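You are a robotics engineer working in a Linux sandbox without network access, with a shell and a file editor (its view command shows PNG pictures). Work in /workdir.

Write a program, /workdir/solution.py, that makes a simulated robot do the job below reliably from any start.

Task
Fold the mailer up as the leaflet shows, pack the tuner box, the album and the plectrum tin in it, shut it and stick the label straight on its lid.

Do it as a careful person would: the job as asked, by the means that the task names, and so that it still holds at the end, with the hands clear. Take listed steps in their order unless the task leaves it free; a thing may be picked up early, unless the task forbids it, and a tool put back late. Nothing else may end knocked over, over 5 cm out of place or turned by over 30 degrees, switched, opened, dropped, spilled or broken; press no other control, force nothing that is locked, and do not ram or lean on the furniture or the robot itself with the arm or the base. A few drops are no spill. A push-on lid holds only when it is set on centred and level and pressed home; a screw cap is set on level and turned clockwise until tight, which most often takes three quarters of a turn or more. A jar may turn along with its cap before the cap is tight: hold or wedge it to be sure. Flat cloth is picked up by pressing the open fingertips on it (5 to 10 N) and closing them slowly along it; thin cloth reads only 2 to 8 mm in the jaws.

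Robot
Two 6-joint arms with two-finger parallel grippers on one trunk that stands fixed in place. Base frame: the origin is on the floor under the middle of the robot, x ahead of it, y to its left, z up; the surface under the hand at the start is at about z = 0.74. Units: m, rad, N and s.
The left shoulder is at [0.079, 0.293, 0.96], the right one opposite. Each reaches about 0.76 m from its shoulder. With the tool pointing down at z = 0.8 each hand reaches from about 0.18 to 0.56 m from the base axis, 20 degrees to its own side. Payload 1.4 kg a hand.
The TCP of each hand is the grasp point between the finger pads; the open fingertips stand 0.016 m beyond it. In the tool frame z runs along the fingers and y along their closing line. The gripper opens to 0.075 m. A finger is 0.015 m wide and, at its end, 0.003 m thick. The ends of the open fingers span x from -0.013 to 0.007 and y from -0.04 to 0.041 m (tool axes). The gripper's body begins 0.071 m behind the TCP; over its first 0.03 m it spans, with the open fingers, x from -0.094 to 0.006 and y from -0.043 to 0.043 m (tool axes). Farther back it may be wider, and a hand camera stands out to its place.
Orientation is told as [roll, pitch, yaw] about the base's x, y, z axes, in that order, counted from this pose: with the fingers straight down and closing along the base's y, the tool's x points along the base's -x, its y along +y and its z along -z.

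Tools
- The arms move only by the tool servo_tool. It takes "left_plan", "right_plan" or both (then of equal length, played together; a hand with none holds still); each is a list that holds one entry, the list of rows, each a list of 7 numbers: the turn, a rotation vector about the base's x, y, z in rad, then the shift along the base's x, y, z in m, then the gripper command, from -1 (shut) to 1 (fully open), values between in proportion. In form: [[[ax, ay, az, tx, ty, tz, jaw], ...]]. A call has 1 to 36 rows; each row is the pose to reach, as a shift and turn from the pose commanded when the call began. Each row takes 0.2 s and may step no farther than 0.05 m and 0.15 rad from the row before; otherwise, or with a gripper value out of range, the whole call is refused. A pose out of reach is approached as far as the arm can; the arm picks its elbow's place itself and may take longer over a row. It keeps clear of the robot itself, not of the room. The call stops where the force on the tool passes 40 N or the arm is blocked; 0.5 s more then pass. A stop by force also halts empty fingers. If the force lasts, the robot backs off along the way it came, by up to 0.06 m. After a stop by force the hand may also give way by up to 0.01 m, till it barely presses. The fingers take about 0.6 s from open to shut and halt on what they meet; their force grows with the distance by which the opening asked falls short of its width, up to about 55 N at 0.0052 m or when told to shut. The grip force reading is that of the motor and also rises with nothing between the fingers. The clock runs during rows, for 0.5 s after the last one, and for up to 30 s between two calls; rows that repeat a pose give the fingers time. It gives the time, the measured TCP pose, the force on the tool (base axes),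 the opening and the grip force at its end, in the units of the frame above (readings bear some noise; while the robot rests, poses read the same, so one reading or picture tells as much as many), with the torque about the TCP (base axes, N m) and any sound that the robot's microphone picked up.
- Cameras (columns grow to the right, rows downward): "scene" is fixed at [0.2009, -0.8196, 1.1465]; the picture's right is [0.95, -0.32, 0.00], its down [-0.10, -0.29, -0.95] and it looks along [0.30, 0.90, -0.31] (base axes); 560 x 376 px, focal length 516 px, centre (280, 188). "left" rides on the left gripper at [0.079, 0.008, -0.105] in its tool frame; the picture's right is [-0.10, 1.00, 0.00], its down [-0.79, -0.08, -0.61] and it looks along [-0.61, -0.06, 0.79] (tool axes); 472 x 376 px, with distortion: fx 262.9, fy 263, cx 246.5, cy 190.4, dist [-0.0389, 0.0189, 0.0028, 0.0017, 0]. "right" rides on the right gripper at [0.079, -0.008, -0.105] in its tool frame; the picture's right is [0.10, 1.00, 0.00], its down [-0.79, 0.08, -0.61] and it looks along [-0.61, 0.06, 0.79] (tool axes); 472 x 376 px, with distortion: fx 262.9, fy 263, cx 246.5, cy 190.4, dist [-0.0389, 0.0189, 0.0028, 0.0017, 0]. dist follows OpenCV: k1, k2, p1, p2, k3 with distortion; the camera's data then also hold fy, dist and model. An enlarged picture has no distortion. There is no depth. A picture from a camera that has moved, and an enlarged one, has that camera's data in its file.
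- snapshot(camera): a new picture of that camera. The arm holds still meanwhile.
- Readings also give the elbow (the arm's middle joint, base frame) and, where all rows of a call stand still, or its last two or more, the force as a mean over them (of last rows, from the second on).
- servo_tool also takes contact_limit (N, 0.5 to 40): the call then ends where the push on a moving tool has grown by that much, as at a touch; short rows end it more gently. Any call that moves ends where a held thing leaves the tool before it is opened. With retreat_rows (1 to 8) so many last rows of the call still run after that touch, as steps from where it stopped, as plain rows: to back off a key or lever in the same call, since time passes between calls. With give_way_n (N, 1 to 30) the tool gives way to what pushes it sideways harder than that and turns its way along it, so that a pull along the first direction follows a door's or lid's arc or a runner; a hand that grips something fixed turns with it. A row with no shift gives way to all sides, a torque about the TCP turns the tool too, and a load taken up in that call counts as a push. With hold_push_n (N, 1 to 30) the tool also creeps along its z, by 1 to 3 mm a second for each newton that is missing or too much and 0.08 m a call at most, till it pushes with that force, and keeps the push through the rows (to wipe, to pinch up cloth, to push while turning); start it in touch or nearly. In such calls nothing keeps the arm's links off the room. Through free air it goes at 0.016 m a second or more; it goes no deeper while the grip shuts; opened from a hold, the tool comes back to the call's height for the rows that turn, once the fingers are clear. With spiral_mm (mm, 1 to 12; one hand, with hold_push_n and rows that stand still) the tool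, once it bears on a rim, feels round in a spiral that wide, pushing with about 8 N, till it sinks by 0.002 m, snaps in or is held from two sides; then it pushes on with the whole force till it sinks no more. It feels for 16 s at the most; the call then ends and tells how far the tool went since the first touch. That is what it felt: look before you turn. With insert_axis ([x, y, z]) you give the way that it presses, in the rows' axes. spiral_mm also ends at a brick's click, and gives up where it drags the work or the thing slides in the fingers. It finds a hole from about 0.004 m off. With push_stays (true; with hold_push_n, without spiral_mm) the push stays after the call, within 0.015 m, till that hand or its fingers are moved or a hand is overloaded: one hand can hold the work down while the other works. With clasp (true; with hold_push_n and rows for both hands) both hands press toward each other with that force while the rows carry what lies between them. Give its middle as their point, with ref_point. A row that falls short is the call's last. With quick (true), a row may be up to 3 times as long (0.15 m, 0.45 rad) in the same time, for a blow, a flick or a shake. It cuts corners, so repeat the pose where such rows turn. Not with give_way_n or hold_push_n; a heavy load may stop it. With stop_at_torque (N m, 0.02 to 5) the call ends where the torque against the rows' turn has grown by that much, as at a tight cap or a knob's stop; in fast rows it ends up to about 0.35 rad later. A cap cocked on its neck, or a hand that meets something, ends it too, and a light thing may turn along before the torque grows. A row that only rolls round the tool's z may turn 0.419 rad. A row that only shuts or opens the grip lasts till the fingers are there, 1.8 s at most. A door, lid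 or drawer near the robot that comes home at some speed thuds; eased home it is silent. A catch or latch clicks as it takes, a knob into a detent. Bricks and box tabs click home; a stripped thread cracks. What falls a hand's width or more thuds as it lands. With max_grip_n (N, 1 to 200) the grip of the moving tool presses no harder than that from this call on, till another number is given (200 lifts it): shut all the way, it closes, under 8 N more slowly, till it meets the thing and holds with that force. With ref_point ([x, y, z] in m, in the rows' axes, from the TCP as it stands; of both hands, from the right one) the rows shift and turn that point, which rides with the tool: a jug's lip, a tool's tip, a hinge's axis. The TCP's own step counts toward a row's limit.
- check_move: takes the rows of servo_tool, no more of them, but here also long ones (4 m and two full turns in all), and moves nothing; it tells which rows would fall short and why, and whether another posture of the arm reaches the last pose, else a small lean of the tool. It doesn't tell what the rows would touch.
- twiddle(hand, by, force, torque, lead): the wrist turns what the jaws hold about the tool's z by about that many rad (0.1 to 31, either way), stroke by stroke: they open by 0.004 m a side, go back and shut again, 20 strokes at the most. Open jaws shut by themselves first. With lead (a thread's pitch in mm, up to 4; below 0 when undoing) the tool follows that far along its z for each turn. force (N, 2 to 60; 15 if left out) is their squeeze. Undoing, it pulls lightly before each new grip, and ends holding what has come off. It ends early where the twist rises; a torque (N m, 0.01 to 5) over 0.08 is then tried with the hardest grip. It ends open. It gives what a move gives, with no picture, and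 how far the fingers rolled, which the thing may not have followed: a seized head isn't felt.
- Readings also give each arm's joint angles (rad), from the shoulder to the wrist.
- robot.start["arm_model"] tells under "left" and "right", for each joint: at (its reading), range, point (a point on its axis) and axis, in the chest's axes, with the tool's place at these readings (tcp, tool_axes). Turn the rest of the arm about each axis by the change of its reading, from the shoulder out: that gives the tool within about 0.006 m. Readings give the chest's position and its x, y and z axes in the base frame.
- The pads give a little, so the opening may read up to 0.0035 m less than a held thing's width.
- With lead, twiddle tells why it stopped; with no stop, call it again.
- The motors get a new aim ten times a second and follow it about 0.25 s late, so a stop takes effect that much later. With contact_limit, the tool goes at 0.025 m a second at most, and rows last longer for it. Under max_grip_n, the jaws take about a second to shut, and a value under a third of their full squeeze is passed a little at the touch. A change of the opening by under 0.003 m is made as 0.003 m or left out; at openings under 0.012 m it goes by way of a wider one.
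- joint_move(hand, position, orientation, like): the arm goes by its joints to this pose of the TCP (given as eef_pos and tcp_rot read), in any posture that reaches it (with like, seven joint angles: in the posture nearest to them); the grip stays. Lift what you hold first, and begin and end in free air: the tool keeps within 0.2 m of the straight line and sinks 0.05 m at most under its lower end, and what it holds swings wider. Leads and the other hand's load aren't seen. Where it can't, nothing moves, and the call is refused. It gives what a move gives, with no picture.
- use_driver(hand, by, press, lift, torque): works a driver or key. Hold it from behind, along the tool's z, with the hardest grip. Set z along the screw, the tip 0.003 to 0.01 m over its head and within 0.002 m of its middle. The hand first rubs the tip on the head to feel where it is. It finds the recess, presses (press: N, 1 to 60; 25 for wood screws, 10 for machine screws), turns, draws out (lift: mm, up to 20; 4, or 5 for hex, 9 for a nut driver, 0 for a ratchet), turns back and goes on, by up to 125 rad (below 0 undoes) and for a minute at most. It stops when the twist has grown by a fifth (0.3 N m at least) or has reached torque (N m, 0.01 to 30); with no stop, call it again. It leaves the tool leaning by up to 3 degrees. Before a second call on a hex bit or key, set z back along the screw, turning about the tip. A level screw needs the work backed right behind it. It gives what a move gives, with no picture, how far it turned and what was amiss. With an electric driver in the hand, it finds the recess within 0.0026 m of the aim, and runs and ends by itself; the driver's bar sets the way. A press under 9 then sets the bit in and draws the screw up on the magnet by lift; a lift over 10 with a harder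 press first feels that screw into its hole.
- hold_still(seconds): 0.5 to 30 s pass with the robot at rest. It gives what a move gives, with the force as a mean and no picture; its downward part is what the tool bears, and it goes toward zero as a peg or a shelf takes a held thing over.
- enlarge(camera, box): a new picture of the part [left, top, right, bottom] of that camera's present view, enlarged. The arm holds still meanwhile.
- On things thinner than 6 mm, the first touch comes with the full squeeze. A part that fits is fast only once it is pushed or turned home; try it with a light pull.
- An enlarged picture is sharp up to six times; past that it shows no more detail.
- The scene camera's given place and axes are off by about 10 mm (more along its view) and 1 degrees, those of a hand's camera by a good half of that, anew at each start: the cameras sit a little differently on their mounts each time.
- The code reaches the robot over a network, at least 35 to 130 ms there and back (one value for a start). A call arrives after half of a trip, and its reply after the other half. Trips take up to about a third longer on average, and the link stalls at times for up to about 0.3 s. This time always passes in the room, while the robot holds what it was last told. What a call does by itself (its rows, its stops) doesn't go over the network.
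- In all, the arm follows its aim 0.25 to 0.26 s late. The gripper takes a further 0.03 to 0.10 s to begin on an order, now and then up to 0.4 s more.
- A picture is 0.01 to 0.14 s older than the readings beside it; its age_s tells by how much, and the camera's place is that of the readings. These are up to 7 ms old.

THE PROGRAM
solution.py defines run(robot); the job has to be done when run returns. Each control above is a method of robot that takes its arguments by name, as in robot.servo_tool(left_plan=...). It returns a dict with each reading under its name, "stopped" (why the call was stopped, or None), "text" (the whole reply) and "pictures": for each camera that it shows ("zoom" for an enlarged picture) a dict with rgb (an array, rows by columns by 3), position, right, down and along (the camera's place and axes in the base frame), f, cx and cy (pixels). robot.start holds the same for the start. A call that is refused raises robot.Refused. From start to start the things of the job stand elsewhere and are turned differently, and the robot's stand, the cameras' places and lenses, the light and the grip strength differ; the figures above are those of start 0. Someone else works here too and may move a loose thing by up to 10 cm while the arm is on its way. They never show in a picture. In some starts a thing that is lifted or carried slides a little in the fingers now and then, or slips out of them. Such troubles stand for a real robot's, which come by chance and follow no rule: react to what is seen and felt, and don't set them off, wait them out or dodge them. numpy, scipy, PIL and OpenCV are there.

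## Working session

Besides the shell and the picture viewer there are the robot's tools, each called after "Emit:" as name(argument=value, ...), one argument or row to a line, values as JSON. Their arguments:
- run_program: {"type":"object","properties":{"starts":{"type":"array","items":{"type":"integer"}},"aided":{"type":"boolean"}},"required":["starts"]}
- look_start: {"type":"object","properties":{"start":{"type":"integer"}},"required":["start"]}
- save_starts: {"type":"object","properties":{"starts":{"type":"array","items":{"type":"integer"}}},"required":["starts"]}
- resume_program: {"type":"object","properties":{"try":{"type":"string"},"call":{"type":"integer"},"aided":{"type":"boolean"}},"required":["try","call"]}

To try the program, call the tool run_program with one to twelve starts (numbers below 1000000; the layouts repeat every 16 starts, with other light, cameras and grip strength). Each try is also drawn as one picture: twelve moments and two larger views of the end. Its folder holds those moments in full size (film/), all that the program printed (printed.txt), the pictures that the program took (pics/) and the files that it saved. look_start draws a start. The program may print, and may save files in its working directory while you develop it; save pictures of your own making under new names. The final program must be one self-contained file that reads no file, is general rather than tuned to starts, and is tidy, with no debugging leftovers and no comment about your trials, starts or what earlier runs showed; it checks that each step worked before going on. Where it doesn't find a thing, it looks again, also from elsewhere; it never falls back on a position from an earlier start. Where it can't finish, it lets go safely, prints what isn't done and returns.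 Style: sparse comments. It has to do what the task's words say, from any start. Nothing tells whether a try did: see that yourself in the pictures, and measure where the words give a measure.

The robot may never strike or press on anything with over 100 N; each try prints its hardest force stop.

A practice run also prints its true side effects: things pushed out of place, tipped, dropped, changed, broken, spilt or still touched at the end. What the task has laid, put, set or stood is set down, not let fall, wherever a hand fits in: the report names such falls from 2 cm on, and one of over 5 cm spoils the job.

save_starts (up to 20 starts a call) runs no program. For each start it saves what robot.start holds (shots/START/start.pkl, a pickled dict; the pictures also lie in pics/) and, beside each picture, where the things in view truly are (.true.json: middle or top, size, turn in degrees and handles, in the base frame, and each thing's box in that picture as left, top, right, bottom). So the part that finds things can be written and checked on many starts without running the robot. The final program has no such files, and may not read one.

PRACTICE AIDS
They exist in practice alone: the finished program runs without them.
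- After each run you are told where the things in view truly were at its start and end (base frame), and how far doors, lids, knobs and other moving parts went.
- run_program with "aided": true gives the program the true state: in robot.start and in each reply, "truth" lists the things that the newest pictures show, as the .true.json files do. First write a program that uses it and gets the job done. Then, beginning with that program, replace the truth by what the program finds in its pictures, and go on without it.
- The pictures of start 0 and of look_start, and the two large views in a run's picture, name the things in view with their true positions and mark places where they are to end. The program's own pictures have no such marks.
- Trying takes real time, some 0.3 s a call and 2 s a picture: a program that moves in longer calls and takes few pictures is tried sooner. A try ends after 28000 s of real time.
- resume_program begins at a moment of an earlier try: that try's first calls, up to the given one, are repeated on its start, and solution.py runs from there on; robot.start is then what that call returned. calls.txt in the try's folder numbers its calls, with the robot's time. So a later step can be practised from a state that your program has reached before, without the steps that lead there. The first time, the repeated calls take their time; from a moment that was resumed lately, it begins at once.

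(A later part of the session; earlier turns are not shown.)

View /workdir/pics/m.png

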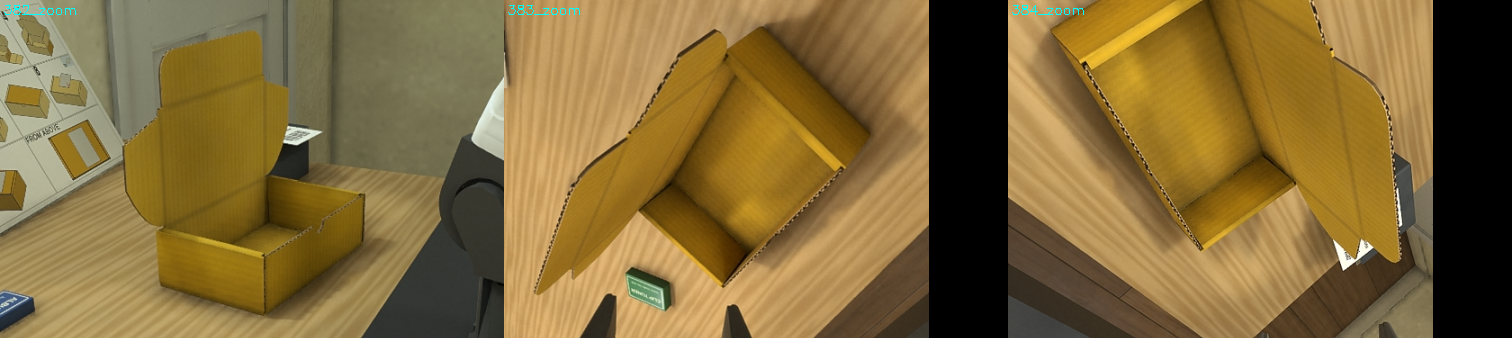

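```bash
cd /workdir; cat srcs; wc -l src/*.py
```

```text
src/base.py src/motion.py src/vision.py src/fit.py src/plan.py src/world.py src/hands.py src/folds.py src/job.py src/dev.py
   91 src/base.py
  127 src/dev.py
  109 src/fit.py
  254 src/folds.py
  133 src/hands.py
  175 src/job.py
  220 src/motion.py
  200 src/plan.py
  300 src/vision.py
  165 src/world.py
 1774 total
```

```bash
cd /workdir; cat src/base.py src/motion.py
```

```text
import re

import numpy as np
import cv2
from scipy.spatial.transform import Rotation as Rot
from scipy.optimize import least_squares

X, Y, Z = np.eye(3)
DOWN = np.diag([-1.0, 1.0, -1.0])
D = np.pi / 180


def rv(v):
    return cv2.Rodrigues(np.asarray(v, float))[0]


def logr(R):
    return Rot.from_matrix(R).as_rotvec()


def unit(v):
    v = np.asarray(v, float)
    return v / np.linalg.norm(v)


def pose(R, p):
    T = np.eye(4)
    T[:3, :3], T[:3, 3] = R, p
    return T


def inv(T):
    return pose(T[:3, :3].T, -T[:3, :3].T @ T[:3, 3])


def app(T, P):
    return np.asarray(P, float) @ T[:3, :3].T + T[:3, 3]


def turn(axis, point, angle):
    R = rv(np.asarray(axis, float) * angle)
    return pose(R, np.asarray(point, float) - R @ point)


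class Chain:
    """Forward and inverse kinematics of one arm."""

    def __init__(self, model, chest):
        self.idx = [i for i, a in enumerate(model["axis"]) if np.linalg.norm(a) > 0.5]
        self.axis = [unit(model["axis"][i]) for i in self.idx]
        self.point = [np.array(model["point"][i]) + chest for i in self.idx]
        self.q0 = np.array(model["at"])[self.idx]
        self.lo, self.hi = np.array(model["range"])[self.idx].T
        U, _, V = np.linalg.svd(np.array(model["tool_axes"]).T)
        self.T0 = pose(U @ V, np.array(model["tcp"]) + chest)

    def fk(self, q, jac=False):
        T, axes, points = np.eye(4), [], []
        for a, p, d in zip(self.axis, self.point, q - self.q0):
            axes.append(T[:3, :3] @ a)
            points.append(app(T, p))
            T = T @ turn(a, p, d)
        T = T @ self.T0
        if not jac:
            return T
        axes, points = np.array(axes), np.array(points)
        return T, np.vstack([np.cross(axes, T[:3, 3] - points).T, axes.T]), points

    def batch(self, Q):
        """Turns, tip places, joint points and joint axes for many postures."""
        R, t, points, axes = np.eye(3)[None], np.zeros((len(Q), 3)), [], []
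        for a, p, d in zip(self.axis, self.point, (Q - self.q0).T[..., None, None]):
            K = np.array([[0, -a[2], a[1]], [a[2], 0, -a[0]], [-a[1], a[0], 0]])
            points.append(R @ p + t)
            R = R @ (np.eye(3) + np.sin(d) * K + (1 - np.cos(d)) * (K @ K))
            axes.append(R @ a)
            t = points[-1] - R @ p
        return R @ self.T0[:3, :3], R @ self.T0[:3, 3] + t, np.stack(points, 1), np.stack(axes, 1)

    def ik(self, T, q=None, margin=0.03):
        q = (self.q0 if q is None else q).copy()
        w = np.array([1, 1, 1, 0.2, 0.2, 0.2])
        for _ in range(60):
            F, J, _ = self.fk(q, True)
            e = w * np.r_[T[:3, 3] - F[:3, 3], logr(T[:3, :3] @ F[:3, :3].T)]
            if np.linalg.norm(e) < 2e-5:
                break
            J = J * w[:, None]
            dq = np.linalg.solve(J.T @ J + (1e-5 + 0.02 * np.linalg.norm(e)) * np.eye(6), J.T @ e)
            q = np.clip(q + dq / max(1, np.abs(dq).max() / 0.4), self.lo + margin, self.hi - margin)
        return q, np.linalg.norm(e)


SIDES = ("left", "right")
LAG = np.array([0.006, 0.028, 0.019, 0.025, 0.021, 0.020])  # rad a joint trails by friction
KP = np.array([80.0, 80.0, 80.0, 10.0, 10.0, 10.0])  # N m / rad
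SAG = np.array([0, 0, 0.14, 0.33, 0.06, 0]) * D  # rad / N m
FLEX = np.array([0.12, 0.1, 0.08, 0.25, 0.4, 0]) * D  # rad / N m under a push
LASH = np.array([0.13, 0.1, 0.06, 0.1, 0.12, 0.25]) * D
TIP = 0.016
NO_PUSH = np.zeros(3)


def tool(z, x, p):
    """Fingertip pose at p with the fingers along z and the camera's side toward x."""
    z = unit(z)
    x = unit(np.asarray(x, float) - z * np.dot(x, z))
    return pose(np.c_[x, np.cross(z, x), z], p)


def shift(T, d):
    return pose(T[:3, :3], T[:3, 3] + d)


def blend(A, B, t):
    w = logr(B[:3, :3] @ A[:3, :3].T)
    return pose(rv(w * t) @ A[:3, :3], A[:3, 3] + t * (B[:3, 3] - A[:3, 3]))


def gap(A, B):
    return np.linalg.norm(A[:3, 3] - B[:3, 3]), np.linalg.norm(logr(A[:3, :3] @ B[:3, :3].T))


TO_TIP = pose(np.eye(3), [0, 0, TIP])


class Arm:
    """One arm. Poses are those of the fingertips; at and goal are true ones, cmd is the motors' own."""

    def __init__(self, name, start):
        self.name = name
        self.side = 1 if name == "left" else -1
        self.chain = Chain(start["arm_model"][name], np.array(start["chest position"]))
        self.chain.T0 = self.chain.T0 @ TO_TIP
        self.zero = np.zeros(6)  # joint zero errors
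        self.mount = np.zeros(6)  # camera mount error
        self.lead = np.zeros(6)  # how far each joint's friction is taken up, -1 to 1
        self.push = NO_PUSH
        self.lever = np.zeros(3)  # where on the hand the push acts
        self.read(start)
        self.opening = self.width
        self.rebase()

    def bend(self, q, lead):
        """What sag and backlash add to the joint readings."""
        T, J, p = self.chain.fk(q, True)
        masses = [(1.0, (p[2] + p[3]) / 2, 3), (0.5, p[4], 4), (0.4, p[5], 5), (0.7, app(T, [-0.04, 0, -0.12]), 6)]
        load = [sum(m * 9.8 * np.cross(c - p[j], -Z) @ J[3:, j] for m, c, k in masses if k > j) for j in range(6)]
        return SAG * load - LASH * np.clip(lead, -1, 1) - FLEX * self.torques(T, J)

    def torques(self, T, J):
        return J.T @ np.r_[self.push, np.cross(T[:3, :3] @ self.lever, self.push)]

    def read(self, r):
        R = Rot.from_euler("xyz", r[self.name + "_tcp_rot"]).as_matrix() @ DOWN
        self.reported = pose(R, r[self.name + "_eef_pos"]) @ TO_TIP
        q = np.array(r[self.name + "_joint angles"])[self.chain.idx]
        self.q_motor = self.chain.ik(self.reported, q, 0)[0]
        self.q = self.q_motor + self.zero + self.bend(self.q_motor, self.lead)
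        self.at = self.chain.fk(self.q)
        self.force = np.array(r[self.name + "_ft_force"])
        self.width = r[self.name + "_width"]

    def rebase(self, cmd=None):
        self.cmd, self.goal, self.q_goal = self.reported if cmd is None else cmd, self.at, self.q
        self.lead, self.push = np.zeros(6), NO_PUSH

    def rest(self, keep_turn=True):
        """Takes the place where the tips have met something as the goal."""
        self.goal = pose((self.goal if keep_turn else self.at)[:3, :3], self.at[:3, 3])
        self.q_goal, self.lead = self.chain.ik(self.goal, self.q)[0], np.zeros(6)

    def command(self, T, push):
        """The command that brings the tips to T, allowing for friction and for the push wanted."""
        q, _ = self.chain.ik(T, self.q_goal)
        self.lead = np.clip(self.lead + (q - self.q_goal) / 0.003, -1, 1)
        self.goal, self.q_goal, self.push = T, q, push
        return self.aim()

    def aim(self):
        T, J, _ = self.chain.fk(self.q_goal, True)
        q = self.q_goal - self.zero - self.bend(self.q_goal, self.lead) + LAG * self.lead + self.torques(T, J) / KP
        return self.chain.fk(np.clip(q, self.chain.lo + 0.015, self.chain.hi - 0.015))

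    def correction(self):
        e = np.clip(self.q_goal - self.q, -0.03, 0.03)
        ahead = self.lead * LAG
        new = np.where(e * ahead > 0, ahead + e, np.sign(e) * LAG * 0.8)
        self.lead = np.where(np.abs(e) > [0.0012, 0.002, 0.002, 0.004, 0.004, 0.008], new, ahead) / LAG
        return self.aim()

    def solids(self, q=None, width=None):
        """Convex pieces that make up the hand, then those of the arm."""
        T, _, p = self.chain.fk(self.q if q is None else q, True)
        hand = [app(T, s) for s in hand_solids(self.width if width is None else width)]
        links = [(p[0] - 0.03 * Z, p[1], 0.05), (p[1], p[2], 0.045), (p[2], p[3], 0.045), (p[3], p[4], 0.042), (p[4], p[5], 0.04)]
        return hand, [np.vstack([a + r * BALL, b + r * BALL]) for a, b, r in links]


def slab(x0, x1, y0, y1, z):
    return [(x, y, z) for x in (x0, x1) for y in (y0, y1)]


BALL = np.array([unit(np.subtract(p, 1)) for p in np.ndindex(3, 3, 3) if p != (1, 1, 1)])
FINGER = [(0, -0.006, 0.003), (-0.027, -0.031, 0.008), (-0.051, -0.052, 0.018), (-0.067, -0.094, 0.026), (-0.085, -0.094, 0.029)]


def hand_solids(width):
    out = []
    for s in (-1, 1):
        cuts = [slab(x, 0.006, s * width / 2, s * (width / 2 + t), z) for z, x, t in FINGER]
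        out += [a + b for a, b in zip(cuts, cuts[1:])]
    half = max(0.046, width / 2 + 0.03)
    out.append(slab(-0.098, 0.006, -half, half, -0.085) + slab(-0.098, 0.006, -0.046, 0.046, -0.11))
    out.append(slab(-0.095, -0.014, -0.03, 0.03, -0.11) + slab(-0.075, -0.014, -0.03, 0.03, -0.17))
    out.append(slab(-0.02, 0.11, -0.02, 0.02, -0.115) + slab(-0.02, 0.11, -0.02, 0.02, -0.15))
    return [np.array(s) for s in out]


class Way:
    """A waypoint: pose, jaw opening and push on the surroundings; None keeps the last."""

    def __init__(self, T=None, opening=None, push=None, speed=0.03):
        self.T, self.opening, self.push, self.speed = T, opening, push, speed


class Body:
    """Both arms, moved by waypoints."""

    def __init__(self, robot):
        self.robot = robot
        self.arms = {h: Arm(h, robot.start) for h in SIDES}
        self.left, self.right = self.arms["left"], self.arms["right"]
        self.reply = robot.start
        self.clicks = 0

    def send(self, rows, **options):
        count = len(next(iter(rows.values())))
        for a in range(0, count, 36):
            plans, first = {}, {h: self.arms[h].cmd for h in rows}
            for h, part in rows.items():
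                arm, part = self.arms[h], part[a:a + 36]
                C = arm.cmd @ inv(TO_TIP)
                plans[h + "_plan"] = [[
                    [*map(float, logr(T[:3, :3] @ C[:3, :3].T)), *map(float, (T @ inv(TO_TIP) - C)[:3, 3]),
                     float(np.clip(w / 0.0375 - 1, -1, 1))] for T, w in part]]
                arm.cmd = part[-1][0]
            self.reply = self.robot.servo_tool(**plans, **options)
            self.clicks += self.reply["text"].count("click")
            for arm in self.arms.values():
                arm.read(self.reply)
            short = re.findall(r"(left|right) hand out of reach.*?\(row (\d+):.*?short by ([\d.]+) m", self.reply["text"])
            let_go = re.search(r"row (\d+).*left the tool", self.reply["stopped"] or "")
            if let_go:
                for h in rows:
                    self.arms[h].cmd = self.arms[h].reported
                done = a + min(int(let_go[1]), count - a - 1)
                return self.play({h: part[done:] for h, part in rows.items()}, **options)
            if self.reply["stopped"]:
                for h in rows:
                    self.arms[h].rebase()
                return False
            if short:
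                k = min(int(row) for _, row, _ in short)
                for h in rows:
                    A, B = (first[h], *[T for T, _ in rows[h][a:]])[k - 1:k + 1]
                    left = sum(float(d) for g, row, d in short if g == h and int(row) == k)
                    self.arms[h].rebase(blend(B, A, min(1.0, left / (gap(A, B)[0] + 1e-6))))
                return False
        return True

    def play(self, rows, **options):
        """Sends commands, with rows put in where a step would be too long."""
        last = {h: self.arms[h].cmd for h in rows}
        out = {h: [] for h in rows}
        for i in range(len(next(iter(rows.values())))):
            steps = [gap(last[h] @ inv(TO_TIP), rows[h][i][0] @ inv(TO_TIP)) for h in rows]
            n = int(max(max(d / 0.047, a / 0.14) for d, a in steps)) + 1
            for h in rows:
                T, w = rows[h][i]
                out[h] += [(blend(last[h], T, (k + 1) / n), w) for k in range(n)]
                last[h] = T
        return self.send(out, **options)

    def move(self, ways, hold=0, **options):
        """ways maps arms to waypoints; the arms' n-th waypoints are reached together."""
        ways = {a: w if isinstance(w, list) else [w] for a, w in ways.items()}
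        rows = {a.name: [] for a in ways}
        for i in range(max(map(len, ways.values()))):
            legs, n = {}, 1
            for a, ws in ways.items():
                w = ws[i] if i < len(ws) else Way()
                T = a.goal if w.T is None else w.T
                push = a.push if w.push is None else np.asarray(w.push, float)
                d, ang = gap(a.goal, T)
                n = max(n, int(np.ceil(max(d / w.speed, ang / 0.12, np.linalg.norm(push - a.push) / 3) - 1e-6)))
                legs[a] = (a.goal, T, a.push, push, a.opening)
                a.opening = a.opening if w.opening is None else w.opening
            for a, (A, B, f, g, was) in legs.items():
                for t in np.arange(1, n + 1) / n:
                    rows[a.name].append((a.command(blend(A, B, t), f + t * (g - f)), was + t * (a.opening - was)))
        for h in rows:
            rows[h] += rows[h][-1:] * hold
        return self.play(rows, **options)

    def settle(self, *arms, tol=0.0012, tries=3):
        for _ in range(tries):
            off = [a for a in arms if gap(a.at, a.goal)[0] > tol]
            if not off:
                break
            self.play({a.name: [(a.correction(), a.opening)] for a in off})
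```

```bash
cd /workdir; cat src/plan.py src/hands.py
```

```text
def surface(solid, step):
    """Points on the edges and faces of a piece given by two four-cornered ends."""
    a, b = solid[:4], solid[4:]
    spans = (a[0] - a[2], b[0] - b[2]), (a[0] - a[1], b[0] - b[1]), a - b
    i, j, k = np.meshgrid(*[np.linspace(0, 1, int(np.linalg.norm(s, axis=1).max() / step) + 2) for s in spans])
    on = (i % 1 == 0) | (j % 1 == 0) | (k % 1 == 0)
    i, j, k = i[on, None], j[on, None], k[on, None]
    ends = [(1 - i) * ((1 - j) * e[0] + j * e[1]) + i * ((1 - j) * e[2] + j * e[3]) for e in (a, b)]
    return (1 - k) * ends[0] + k * ends[1]


def panel_points(outline, step=0.011):
    rim = [a + (b - a) * t for a, b in zip(outline, np.roll(outline, -1, 0))
           for t in np.linspace(0, 1, int(np.linalg.norm(b - a) / 0.007) + 1, endpoint=False)]
    grid = np.stack(np.meshgrid(*map(np.arange, outline.min(0) + step / 2, outline.max(0), (step, step))), -1).reshape(-1, 2)
    P = np.vstack([rim, grid[inside(outline, grid)]])
    return np.c_[P, np.full(len(P), MID)]


PANEL_POINTS = {n: panel_points(p[3]) for n, p in PANELS.items()}
STAND_POINTS = surface(np.array(slab(0.11, 0.15, -0.42, 0.42, 0.835) + slab(0.11, 0.15, -0.42, 0.42, 0.895)), 0.02)
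WRIST = np.array([-0.044, 0, -0.182])
NOTHING = np.zeros((0, 3))


def box_distance(P, low, high):
    d = np.maximum(np.subtract(low, P), P - high)
    return np.linalg.norm(np.maximum(d, 0), axis=-1) + np.minimum(d.max(-1), 0)


def rod_distance(P, a, b):
    a, d = a[:, None], (b - a)[:, None]
    t = np.clip(np.sum((P - a) * d, -1) / np.sum(d * d, -1), 0, 1)
    return np.linalg.norm(P - a - t[..., None] * d, axis=-1)


def arm_distance(R, t, joints, width, points):
    """Distances of points from the hand and forearm, for a batch of postures."""
    P = (points - t[:, None]) @ R
    x, y, z = P[..., 0], np.abs(P[..., 1]) - width / 2, P[..., 2]
    cuts = np.array(FINGER[::-1]).T
    sides = np.stack([x - 0.006, 0.72 * (np.interp(z, cuts[0], cuts[1]) - x), -y, y - np.interp(z, cuts[0], cuts[2]), z, -0.085 - z], -1)
    finger = np.linalg.norm(np.maximum(sides, 0), axis=-1) + np.minimum(sides.max(-1), 0)
    half = max(0.046, width / 2 + 0.03)
    wrist = t + R @ WRIST
    return np.min([
        finger, box_distance(P, (-0.098, -half, -0.11), (0.006, half, -0.085)),
        box_distance(P, (-0.02, -0.02, -0.15), (0.11, 0.02, -0.115)),
        rod_distance(points, t + R @ [-0.05, 0, -0.125], wrist) - 0.038,
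        rod_distance(points, wrist, joints[:, 3]) - 0.045, np.linalg.norm(points - joints[:, 3:4], axis=-1) - 0.06,
        rod_distance(points, joints[:, 3], joints[:, 2]) - 0.042], 0)


def arm_points(arm, q, width):
    R, t, joints, _ = arm.chain.batch(q[None])
    T, wrist = pose(R[0], t[0]), t[0] + R[0] @ WRIST
    rods = [(app(T, [-0.05, 0, -0.125]), wrist, 0.038), (wrist, joints[0, 3], 0.045), (joints[0, 3], joints[0, 2], 0.042)]
    return np.vstack([app(T, surface(s, 0.028)) for s in hand_solids(width)]
                     + [a + (b - a) * k + r * BALL for a, b, r in rods for k in (0, 0.33, 0.67, 1)] + [joints[0, 3] + 0.06 * BALL])


class Aim:
    """What one waypoint asks: the hand's point `on` at `at`, leanings (tool axis, direction, weight) and room."""

    def __init__(self, at, on=(0, 0, 0), leans=(), opening=0.0, push=NO_PUSH, things=NOTHING, other=NOTHING,
                 firm=1.0, room=0.014, touch=True):
        self.at, self.on, self.leans, self.opening = np.array(at, float), np.array(on, float), leans, opening
        self.push, self.things, self.firm, self.room, self.touch = np.array(push, float), things, firm, room, touch
        self.robot = np.vstack([STAND_POINTS, other])
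        self.robot_room = np.r_[np.full(len(STAND_POINTS), 0.025), np.full(len(other), 0.05)]
        self.corners = np.vstack(hand_solids(opening))


def motor_angles(arm, Q, push):
    R, t, joints, axes = arm.chain.batch(Q)
    return Q - arm.zero + np.cross(axes, t[:, None] - joints) @ push / KP


def aim_errors(arm, aim, q):
    """Weighted shortfalls of one waypoint at q and at small steps from it."""
    Q = q + np.vstack([np.zeros(6), 1e-4 * np.eye(6)])
    R, t, joints, _ = arm.chain.batch(Q)
    motor = motor_angles(arm, Q, aim.push)
    out = [(t + R @ aim.on - aim.at) * aim.firm / 0.001]
    out += [(R @ a - b) * w if np.ndim(b) else ((R @ a)[:, 2:] - b) * w for a, b, w in aim.leans]
    out.append(np.maximum(np.maximum(arm.chain.lo - motor, motor - arm.chain.hi) + 0.09, 0) * 60)
    out.append(np.maximum(Q[:, 2:3] - 2.65, 0) * 15 + np.maximum(0.95 - np.minimum(Q, motor)[:, 2:3], 0) * 25)
    lowest = TABLE + (np.minimum(-0.25 * aim.corners[:, 2] - 0.006, 0.014) if aim.touch else aim.room)
    out.append(np.maximum(lowest - (aim.corners @ R[:, 2].T).T - t[:, 2:], 0) / 0.003)
    reach = np.linalg.norm(aim.things - t[0] - R[0] @ aim.on, axis=1)
    room = np.clip(0.35 * reach - 0.009, -0.008 if aim.touch else aim.room, aim.room)
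    for state, points, room, scale in (((R, t, joints), aim.things, room, 0.004),
                                       (arm.chain.batch(motor)[:3], aim.robot, aim.robot_room, 0.003)):
        short = room - arm_distance(*[s[:1] for s in state], aim.opening, points)[0]
        worst = np.argsort(-short)[:min(np.sum(short > 0), 40)]
        weight = 1 / (scale * (1 + 0.25 * np.arange(len(worst))))
        out.append((room[worst] - arm_distance(*state, aim.opening, points[worst])) * weight)
    out = np.hstack(out)
    return out[0], (out[1:] - out[0]).T / 1e-4


def solve(arm, aims, Q, smooth=2.0, rounds=25, fixed=()):
    """Joint angles that best meet a row of aims, and what they still cost."""
    n = len(aims)
    S = np.kron(np.diff(np.eye(n), axis=0), np.eye(6)) * smooth
    S = S.T @ S
    free = np.array([k not in fixed for k in range(n)])

    def weigh(Q):
        parts = [aim_errors(arm, a, q) if f else (np.zeros(6), 1e5 * np.eye(6)) for a, q, f in zip(aims, Q, free)]
        return sum(e @ e for e, _ in parts) + Q.ravel() @ S @ Q.ravel(), parts
    (cost, parts), damp = weigh(Q), 100.0
    for _ in range(rounds):
        H, g = S + damp * np.eye(6 * n), S @ Q.ravel()
        for k, (e, J) in enumerate(parts):
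            H[6 * k:6 * k + 6, 6 * k:6 * k + 6] += J.T @ J
            g[6 * k:6 * k + 6] += J.T @ e
        step = np.linalg.solve(H, -g).reshape(n, 6)
        new = Q + step / np.maximum(1, np.abs(step).max(1, keepdims=True) / 0.3)
        for _ in range(2):
            new[free] = pull_in(arm, aims, new, [(e + J @ d)[:3] for (e, J), d in zip(parts, new - Q)])[free]
        trial = weigh(new)
        if trial[0] < cost:
            done = cost - trial[0] < 0.004 * cost + 0.01 and damp < 50
            Q, (cost, parts), damp = new, trial, max(damp / 4, 0.5)
            if done:
                break
        elif damp > 2e4:
            break
        else:
            damp *= 6
    return Q, [e @ e for e, _ in parts], cost


def pull_in(arm, aims, Q, errors):
    """Takes the curvature out of a step, so that each point lies where the linear step meant it to."""
    R, t, joints, axes = arm.chain.batch(Q)
    p = t + np.einsum("kij,kj->ki", R, [a.on for a in aims])
    want = np.array([a.at + e * 0.001 / a.firm for a, e in zip(aims, errors)])
    J = np.cross(axes, p[:, None] - joints)
    return Q + (J @ np.linalg.solve(J.transpose(0, 2, 1) @ J + 1e-4 * np.eye(3), (want - p)[..., None]))[..., 0]


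class Plan:
    """The cheapest of several ways (lists of aims) to do one thing."""

    def __init__(self, arm, choices, seeds=((0, -1.3), (0, 0), (0, 1.3)), smooth=2.0):
        self.arm, starts = arm, []
        for k, aims in enumerate(choices):
            bare = [Aim(a.at, a.on, a.leans, a.opening, a.push, firm=a.firm) for a in aims]
            d = aims[0].at - arm.chain.point[0]
            for swing, roll in seeds:
                Q = [np.array([-arm.side * np.arctan2(d[1], d[0]), 0.4, 1.5, 1.0, np.pi / 2 + swing, roll])]
                for a in bare:
                    Q.append(solve(arm, [a], Q[-1][None], rounds=12)[0][0])
                Q = np.array(Q[1:])
                if all(j != k or np.abs(Q - P).max() > 0.25 for _, j, P in starts):
                    Q, _, cost = solve(arm, aims, Q, smooth, 6)
                    starts.append((cost, k, Q))
        ends = [(solve(arm, choices[k], Q, smooth), k) for _, k, Q in sorted(starts, key=lambda s: s[0])[:3]]
        (self.Q, self.costs, self.cost), self.choice = min(ends, key=lambda e: e[0][2])
        self.aims = choices[self.choice]
        self.poses = [arm.chain.fk(q) for q in self.Q]

    def swept(self, which=slice(None)):
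        """The points that this arm's motors are told to pass."""
        return np.vstack([arm_points(self.arm, motor_angles(self.arm, q[None], a.push)[0], a.opening)
                          for q, a in zip(self.Q[which], self.aims[which])])


def clearance(arm, Q, width, points):
    return arm_distance(*arm.chain.batch(Q)[:3], width, points).min(1) if len(points) else np.ones(len(Q))


def between(Q, n):
    return np.vstack([np.linspace(a, b, n, endpoint=False) for a, b in zip(Q, Q[1:])] + [Q[-1]])


def route(arm, q0, q1, opening, things, other, room=0.025):
    """Postures that lead from q0 to q1 clear of everything, and the least room they leave."""
    A, B = arm.chain.fk(q0)[:3, 3], arm.chain.fk(q1)[:3, 3]
    n = int(np.clip(max(np.linalg.norm(B - A) / 0.03, np.abs(q1 - q0).max() / 0.2), 3, 12)) + 2
    t = np.linspace(0, 1, n)[:, None]
    ends = clearance(arm, np.array([q0, q1]), opening, things)
    best = (-np.inf, None)
    for bulge in ([0, 0, 0.02], [0, 0, 0.08], [-0.06, 0, 0.08], [-0.03, 0.1 * arm.side, 0.08], [0, 0, 0.16]):
        P = A + t * (B - A) + np.sqrt(np.abs(np.sin(np.pi * t))) * bulge
        Q = q0 + t * (q1 - q0)
        Q[1:-1] = [arm.chain.ik(pose(arm.chain.fk(q)[:3, :3], p), q, 0.1)[0] for q, p in zip(Q[1:-1], P[1:-1])]
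        aims = [Aim(p, opening=opening, things=things, other=other, firm=0.02, room=room, touch=False) for p in P]
        Q = solve(arm, aims, Q, 6.0, 12, (0, n - 1))[0]
        fine = between(Q, 3)
        least = min(clearance(arm, fine, opening, things).min() - min(ends.min(), 0.012) + 0.012,
                    clearance(arm, fine[2:-2], opening, aims[0].robot).min() + 0.002)
        best = max(best, (least, Q), key=lambda b: b[0])
        if least > 0.009:
            break
    return best[1], best[0]


PARK = np.array([17, -24, 92, 82, 76, -86]) * D  # high to the side, with the camera on the work
HOLD = 20.0  # N with which a hand holds the mailer down


def ramp(x, xs, ys):
    return float(np.interp(x, xs, ys))


class Block:
    """A box-shaped thing; T is the middle of its underside."""

    def __init__(self, T, size):
        self.T, self.size = T, np.array(size)

    def corners(self):
        a, b, h = self.size / [2, 2, 1]
        return app(self.T, slab(-a, a, -b, b, 0) + slab(-a, a, -b, b, h))

    def points(self):
        return surface(self.corners(), 0.015)


class Hands(World):
    """Planned moves among the things on the table."""

    def __init__(self, robot):
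        super().__init__(robot)
        self.fixed = NOTHING  # points of the label feeder
        self.items = {}

    def other(self, arm):
        return self.right if arm is self.left else self.left

    def spot(self, u, v, z=0.0):
        return app(self.M, [u, v, z])

    def way(self, u, v, z=0.0):
        return self.M[:3, :3] @ unit([u, v, z])

    def frame(self, name, **angles):
        return self.M @ panel_poses({**self.angles, **angles})[name]

    def things(self, skip=(), **angles):
        poses = panel_poses({**self.angles, **angles})
        card = [app(self.M @ poses[n], P) for n, P in PANEL_POINTS.items() if n not in skip]
        P = np.vstack(card + [self.fixed] + [item.points() for item in self.items.values()])
        return P[P[:, 2] > TABLE + 0.005]

    def occupied(self, arm):
        """The points that an arm's motors are told to take up."""
        return arm_points(arm, motor_angles(arm, arm.q_goal[None], arm.push)[0], arm.opening)

    def travel(self, arm, q, opening=None):
        """Goes to a posture through free air."""
        opening = arm.opening if opening is None else opening
        Q, room = route(arm, arm.q_goal, q, max(opening, arm.opening), self.things(), self.occupied(self.other(arm)))
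        log('   travel', arm.name, len(Q), round(room, 3))
        return self.move({arm: [Way(arm.chain.fk(q), opening, NO_PUSH, 0.035) for q in between(Q, 2)[1:]]})

    def park(self, *arms):
        for a in arms:
            self.travel(a, PARK)

    def land(self, arm, T):
        """Comes down from just above T until the tips rest on what lies there."""
        self.move({arm: Way(shift(T, 0.009 * Z), speed=0.005)})
        self.settle(arm)
        self.move({arm: Way(shift(T, -0.004 * Z), speed=0.003)})
        arm.rest()

    def lift_off(self, arm, T):
        self.move({arm: Way(push=NO_PUSH)})
        arm.rest()
        self.move({arm: Way(T, speed=0.02)})

    def plan_hold(self, arm, spots, things, other, brace=NO_PUSH):
        """Where and how a hand can press the mailer down, clear of the other hand's work."""
        choices, lean = [], self.way(0.15, -0.5 * arm.side, -1)
        for p in spots:
            down = Aim(self.spot(*p, THICK), leans=[(Z, lean, 2)], push=brace - HOLD * Z, things=things, other=other)
            above = Aim(down.at + 0.03 * Z - 0.02 * lean, leans=down.leans, things=self.things(), touch=False, room=0.01)
            choices.append([above, down])
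        return self.plan(arm, choices, 8)

    def hold(self, plan):
        arm = plan.arm
        self.travel(arm, plan.Q[0], 0.0)
        self.land(arm, plan.poses[1])
        self.move({arm: Way(push=-HOLD * Z)})

    def work(self, arm, ways, **options):
        """Moves one hand; if the other holds the mailer down, it leans against the push."""
        holder = self.other(arm)
        if holder.push[2] > -5:
            return self.move({arm: ways}, **options)
        push, brace = arm.push, []
        for w in ways:
            push = push if w.push is None else np.asarray(w.push, float)
            brace.append(Way(push=holder.push * Z - 0.75 * push * [1, 1, 0]))
        return self.move({arm: ways, holder: brace}, **options)

    def sight(self, arm):
        """Where this hand's camera sees the mailer."""
        view = self.picture(arm.name)
        fit = Fit([view], self.M, self.angles)
        fit.refine((14, 9, 5, 3, 3), {n: 4 * D for n, a in self.angles.items() if a > 0.3}, 0.015)
        near = app(inv(self.M), arm.at[:3, 3]) * [1, 1, 0]
        seen = shift(fit.M, app(view.T @ fit.camera(0) @ fit.M, near) - app(fit.M, near))
        log('   sight', arm.name, round(fit.share, 2), ((app(seen, near) - app(self.M, near)) * 1000).round(1))
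        if fit.share < 0.3:
            return self.M
        self.M = fit.M
        return seen

    def approach(self, plan):
        """Goes to a plan's first posture and gives its poses, moved to where this hand sees the mailer."""
        arm = plan.arm
        self.travel(arm, plan.Q[0], plan.aims[0].opening)
        self.settle(arm, tol=0.002, tries=2)
        moved = self.sight(arm) @ inv(plan.M)
        plan.poses, plan.M = [moved @ T for T in plan.poses], moved @ plan.M
        return plan.poses

    def plan(self, arm, choices, smooth):
        plan = Plan(arm, choices, smooth=smooth)
        plan.M = self.M
        return plan

    def follow(self, plan, keys, speed=0.008, loaded=True, **options):
        ways = [Way(plan.poses[k], plan.aims[k].opening, plan.aims[k].push * loaded, speed) for k in keys]
        return self.work(plan.arm, ways, **options)
```

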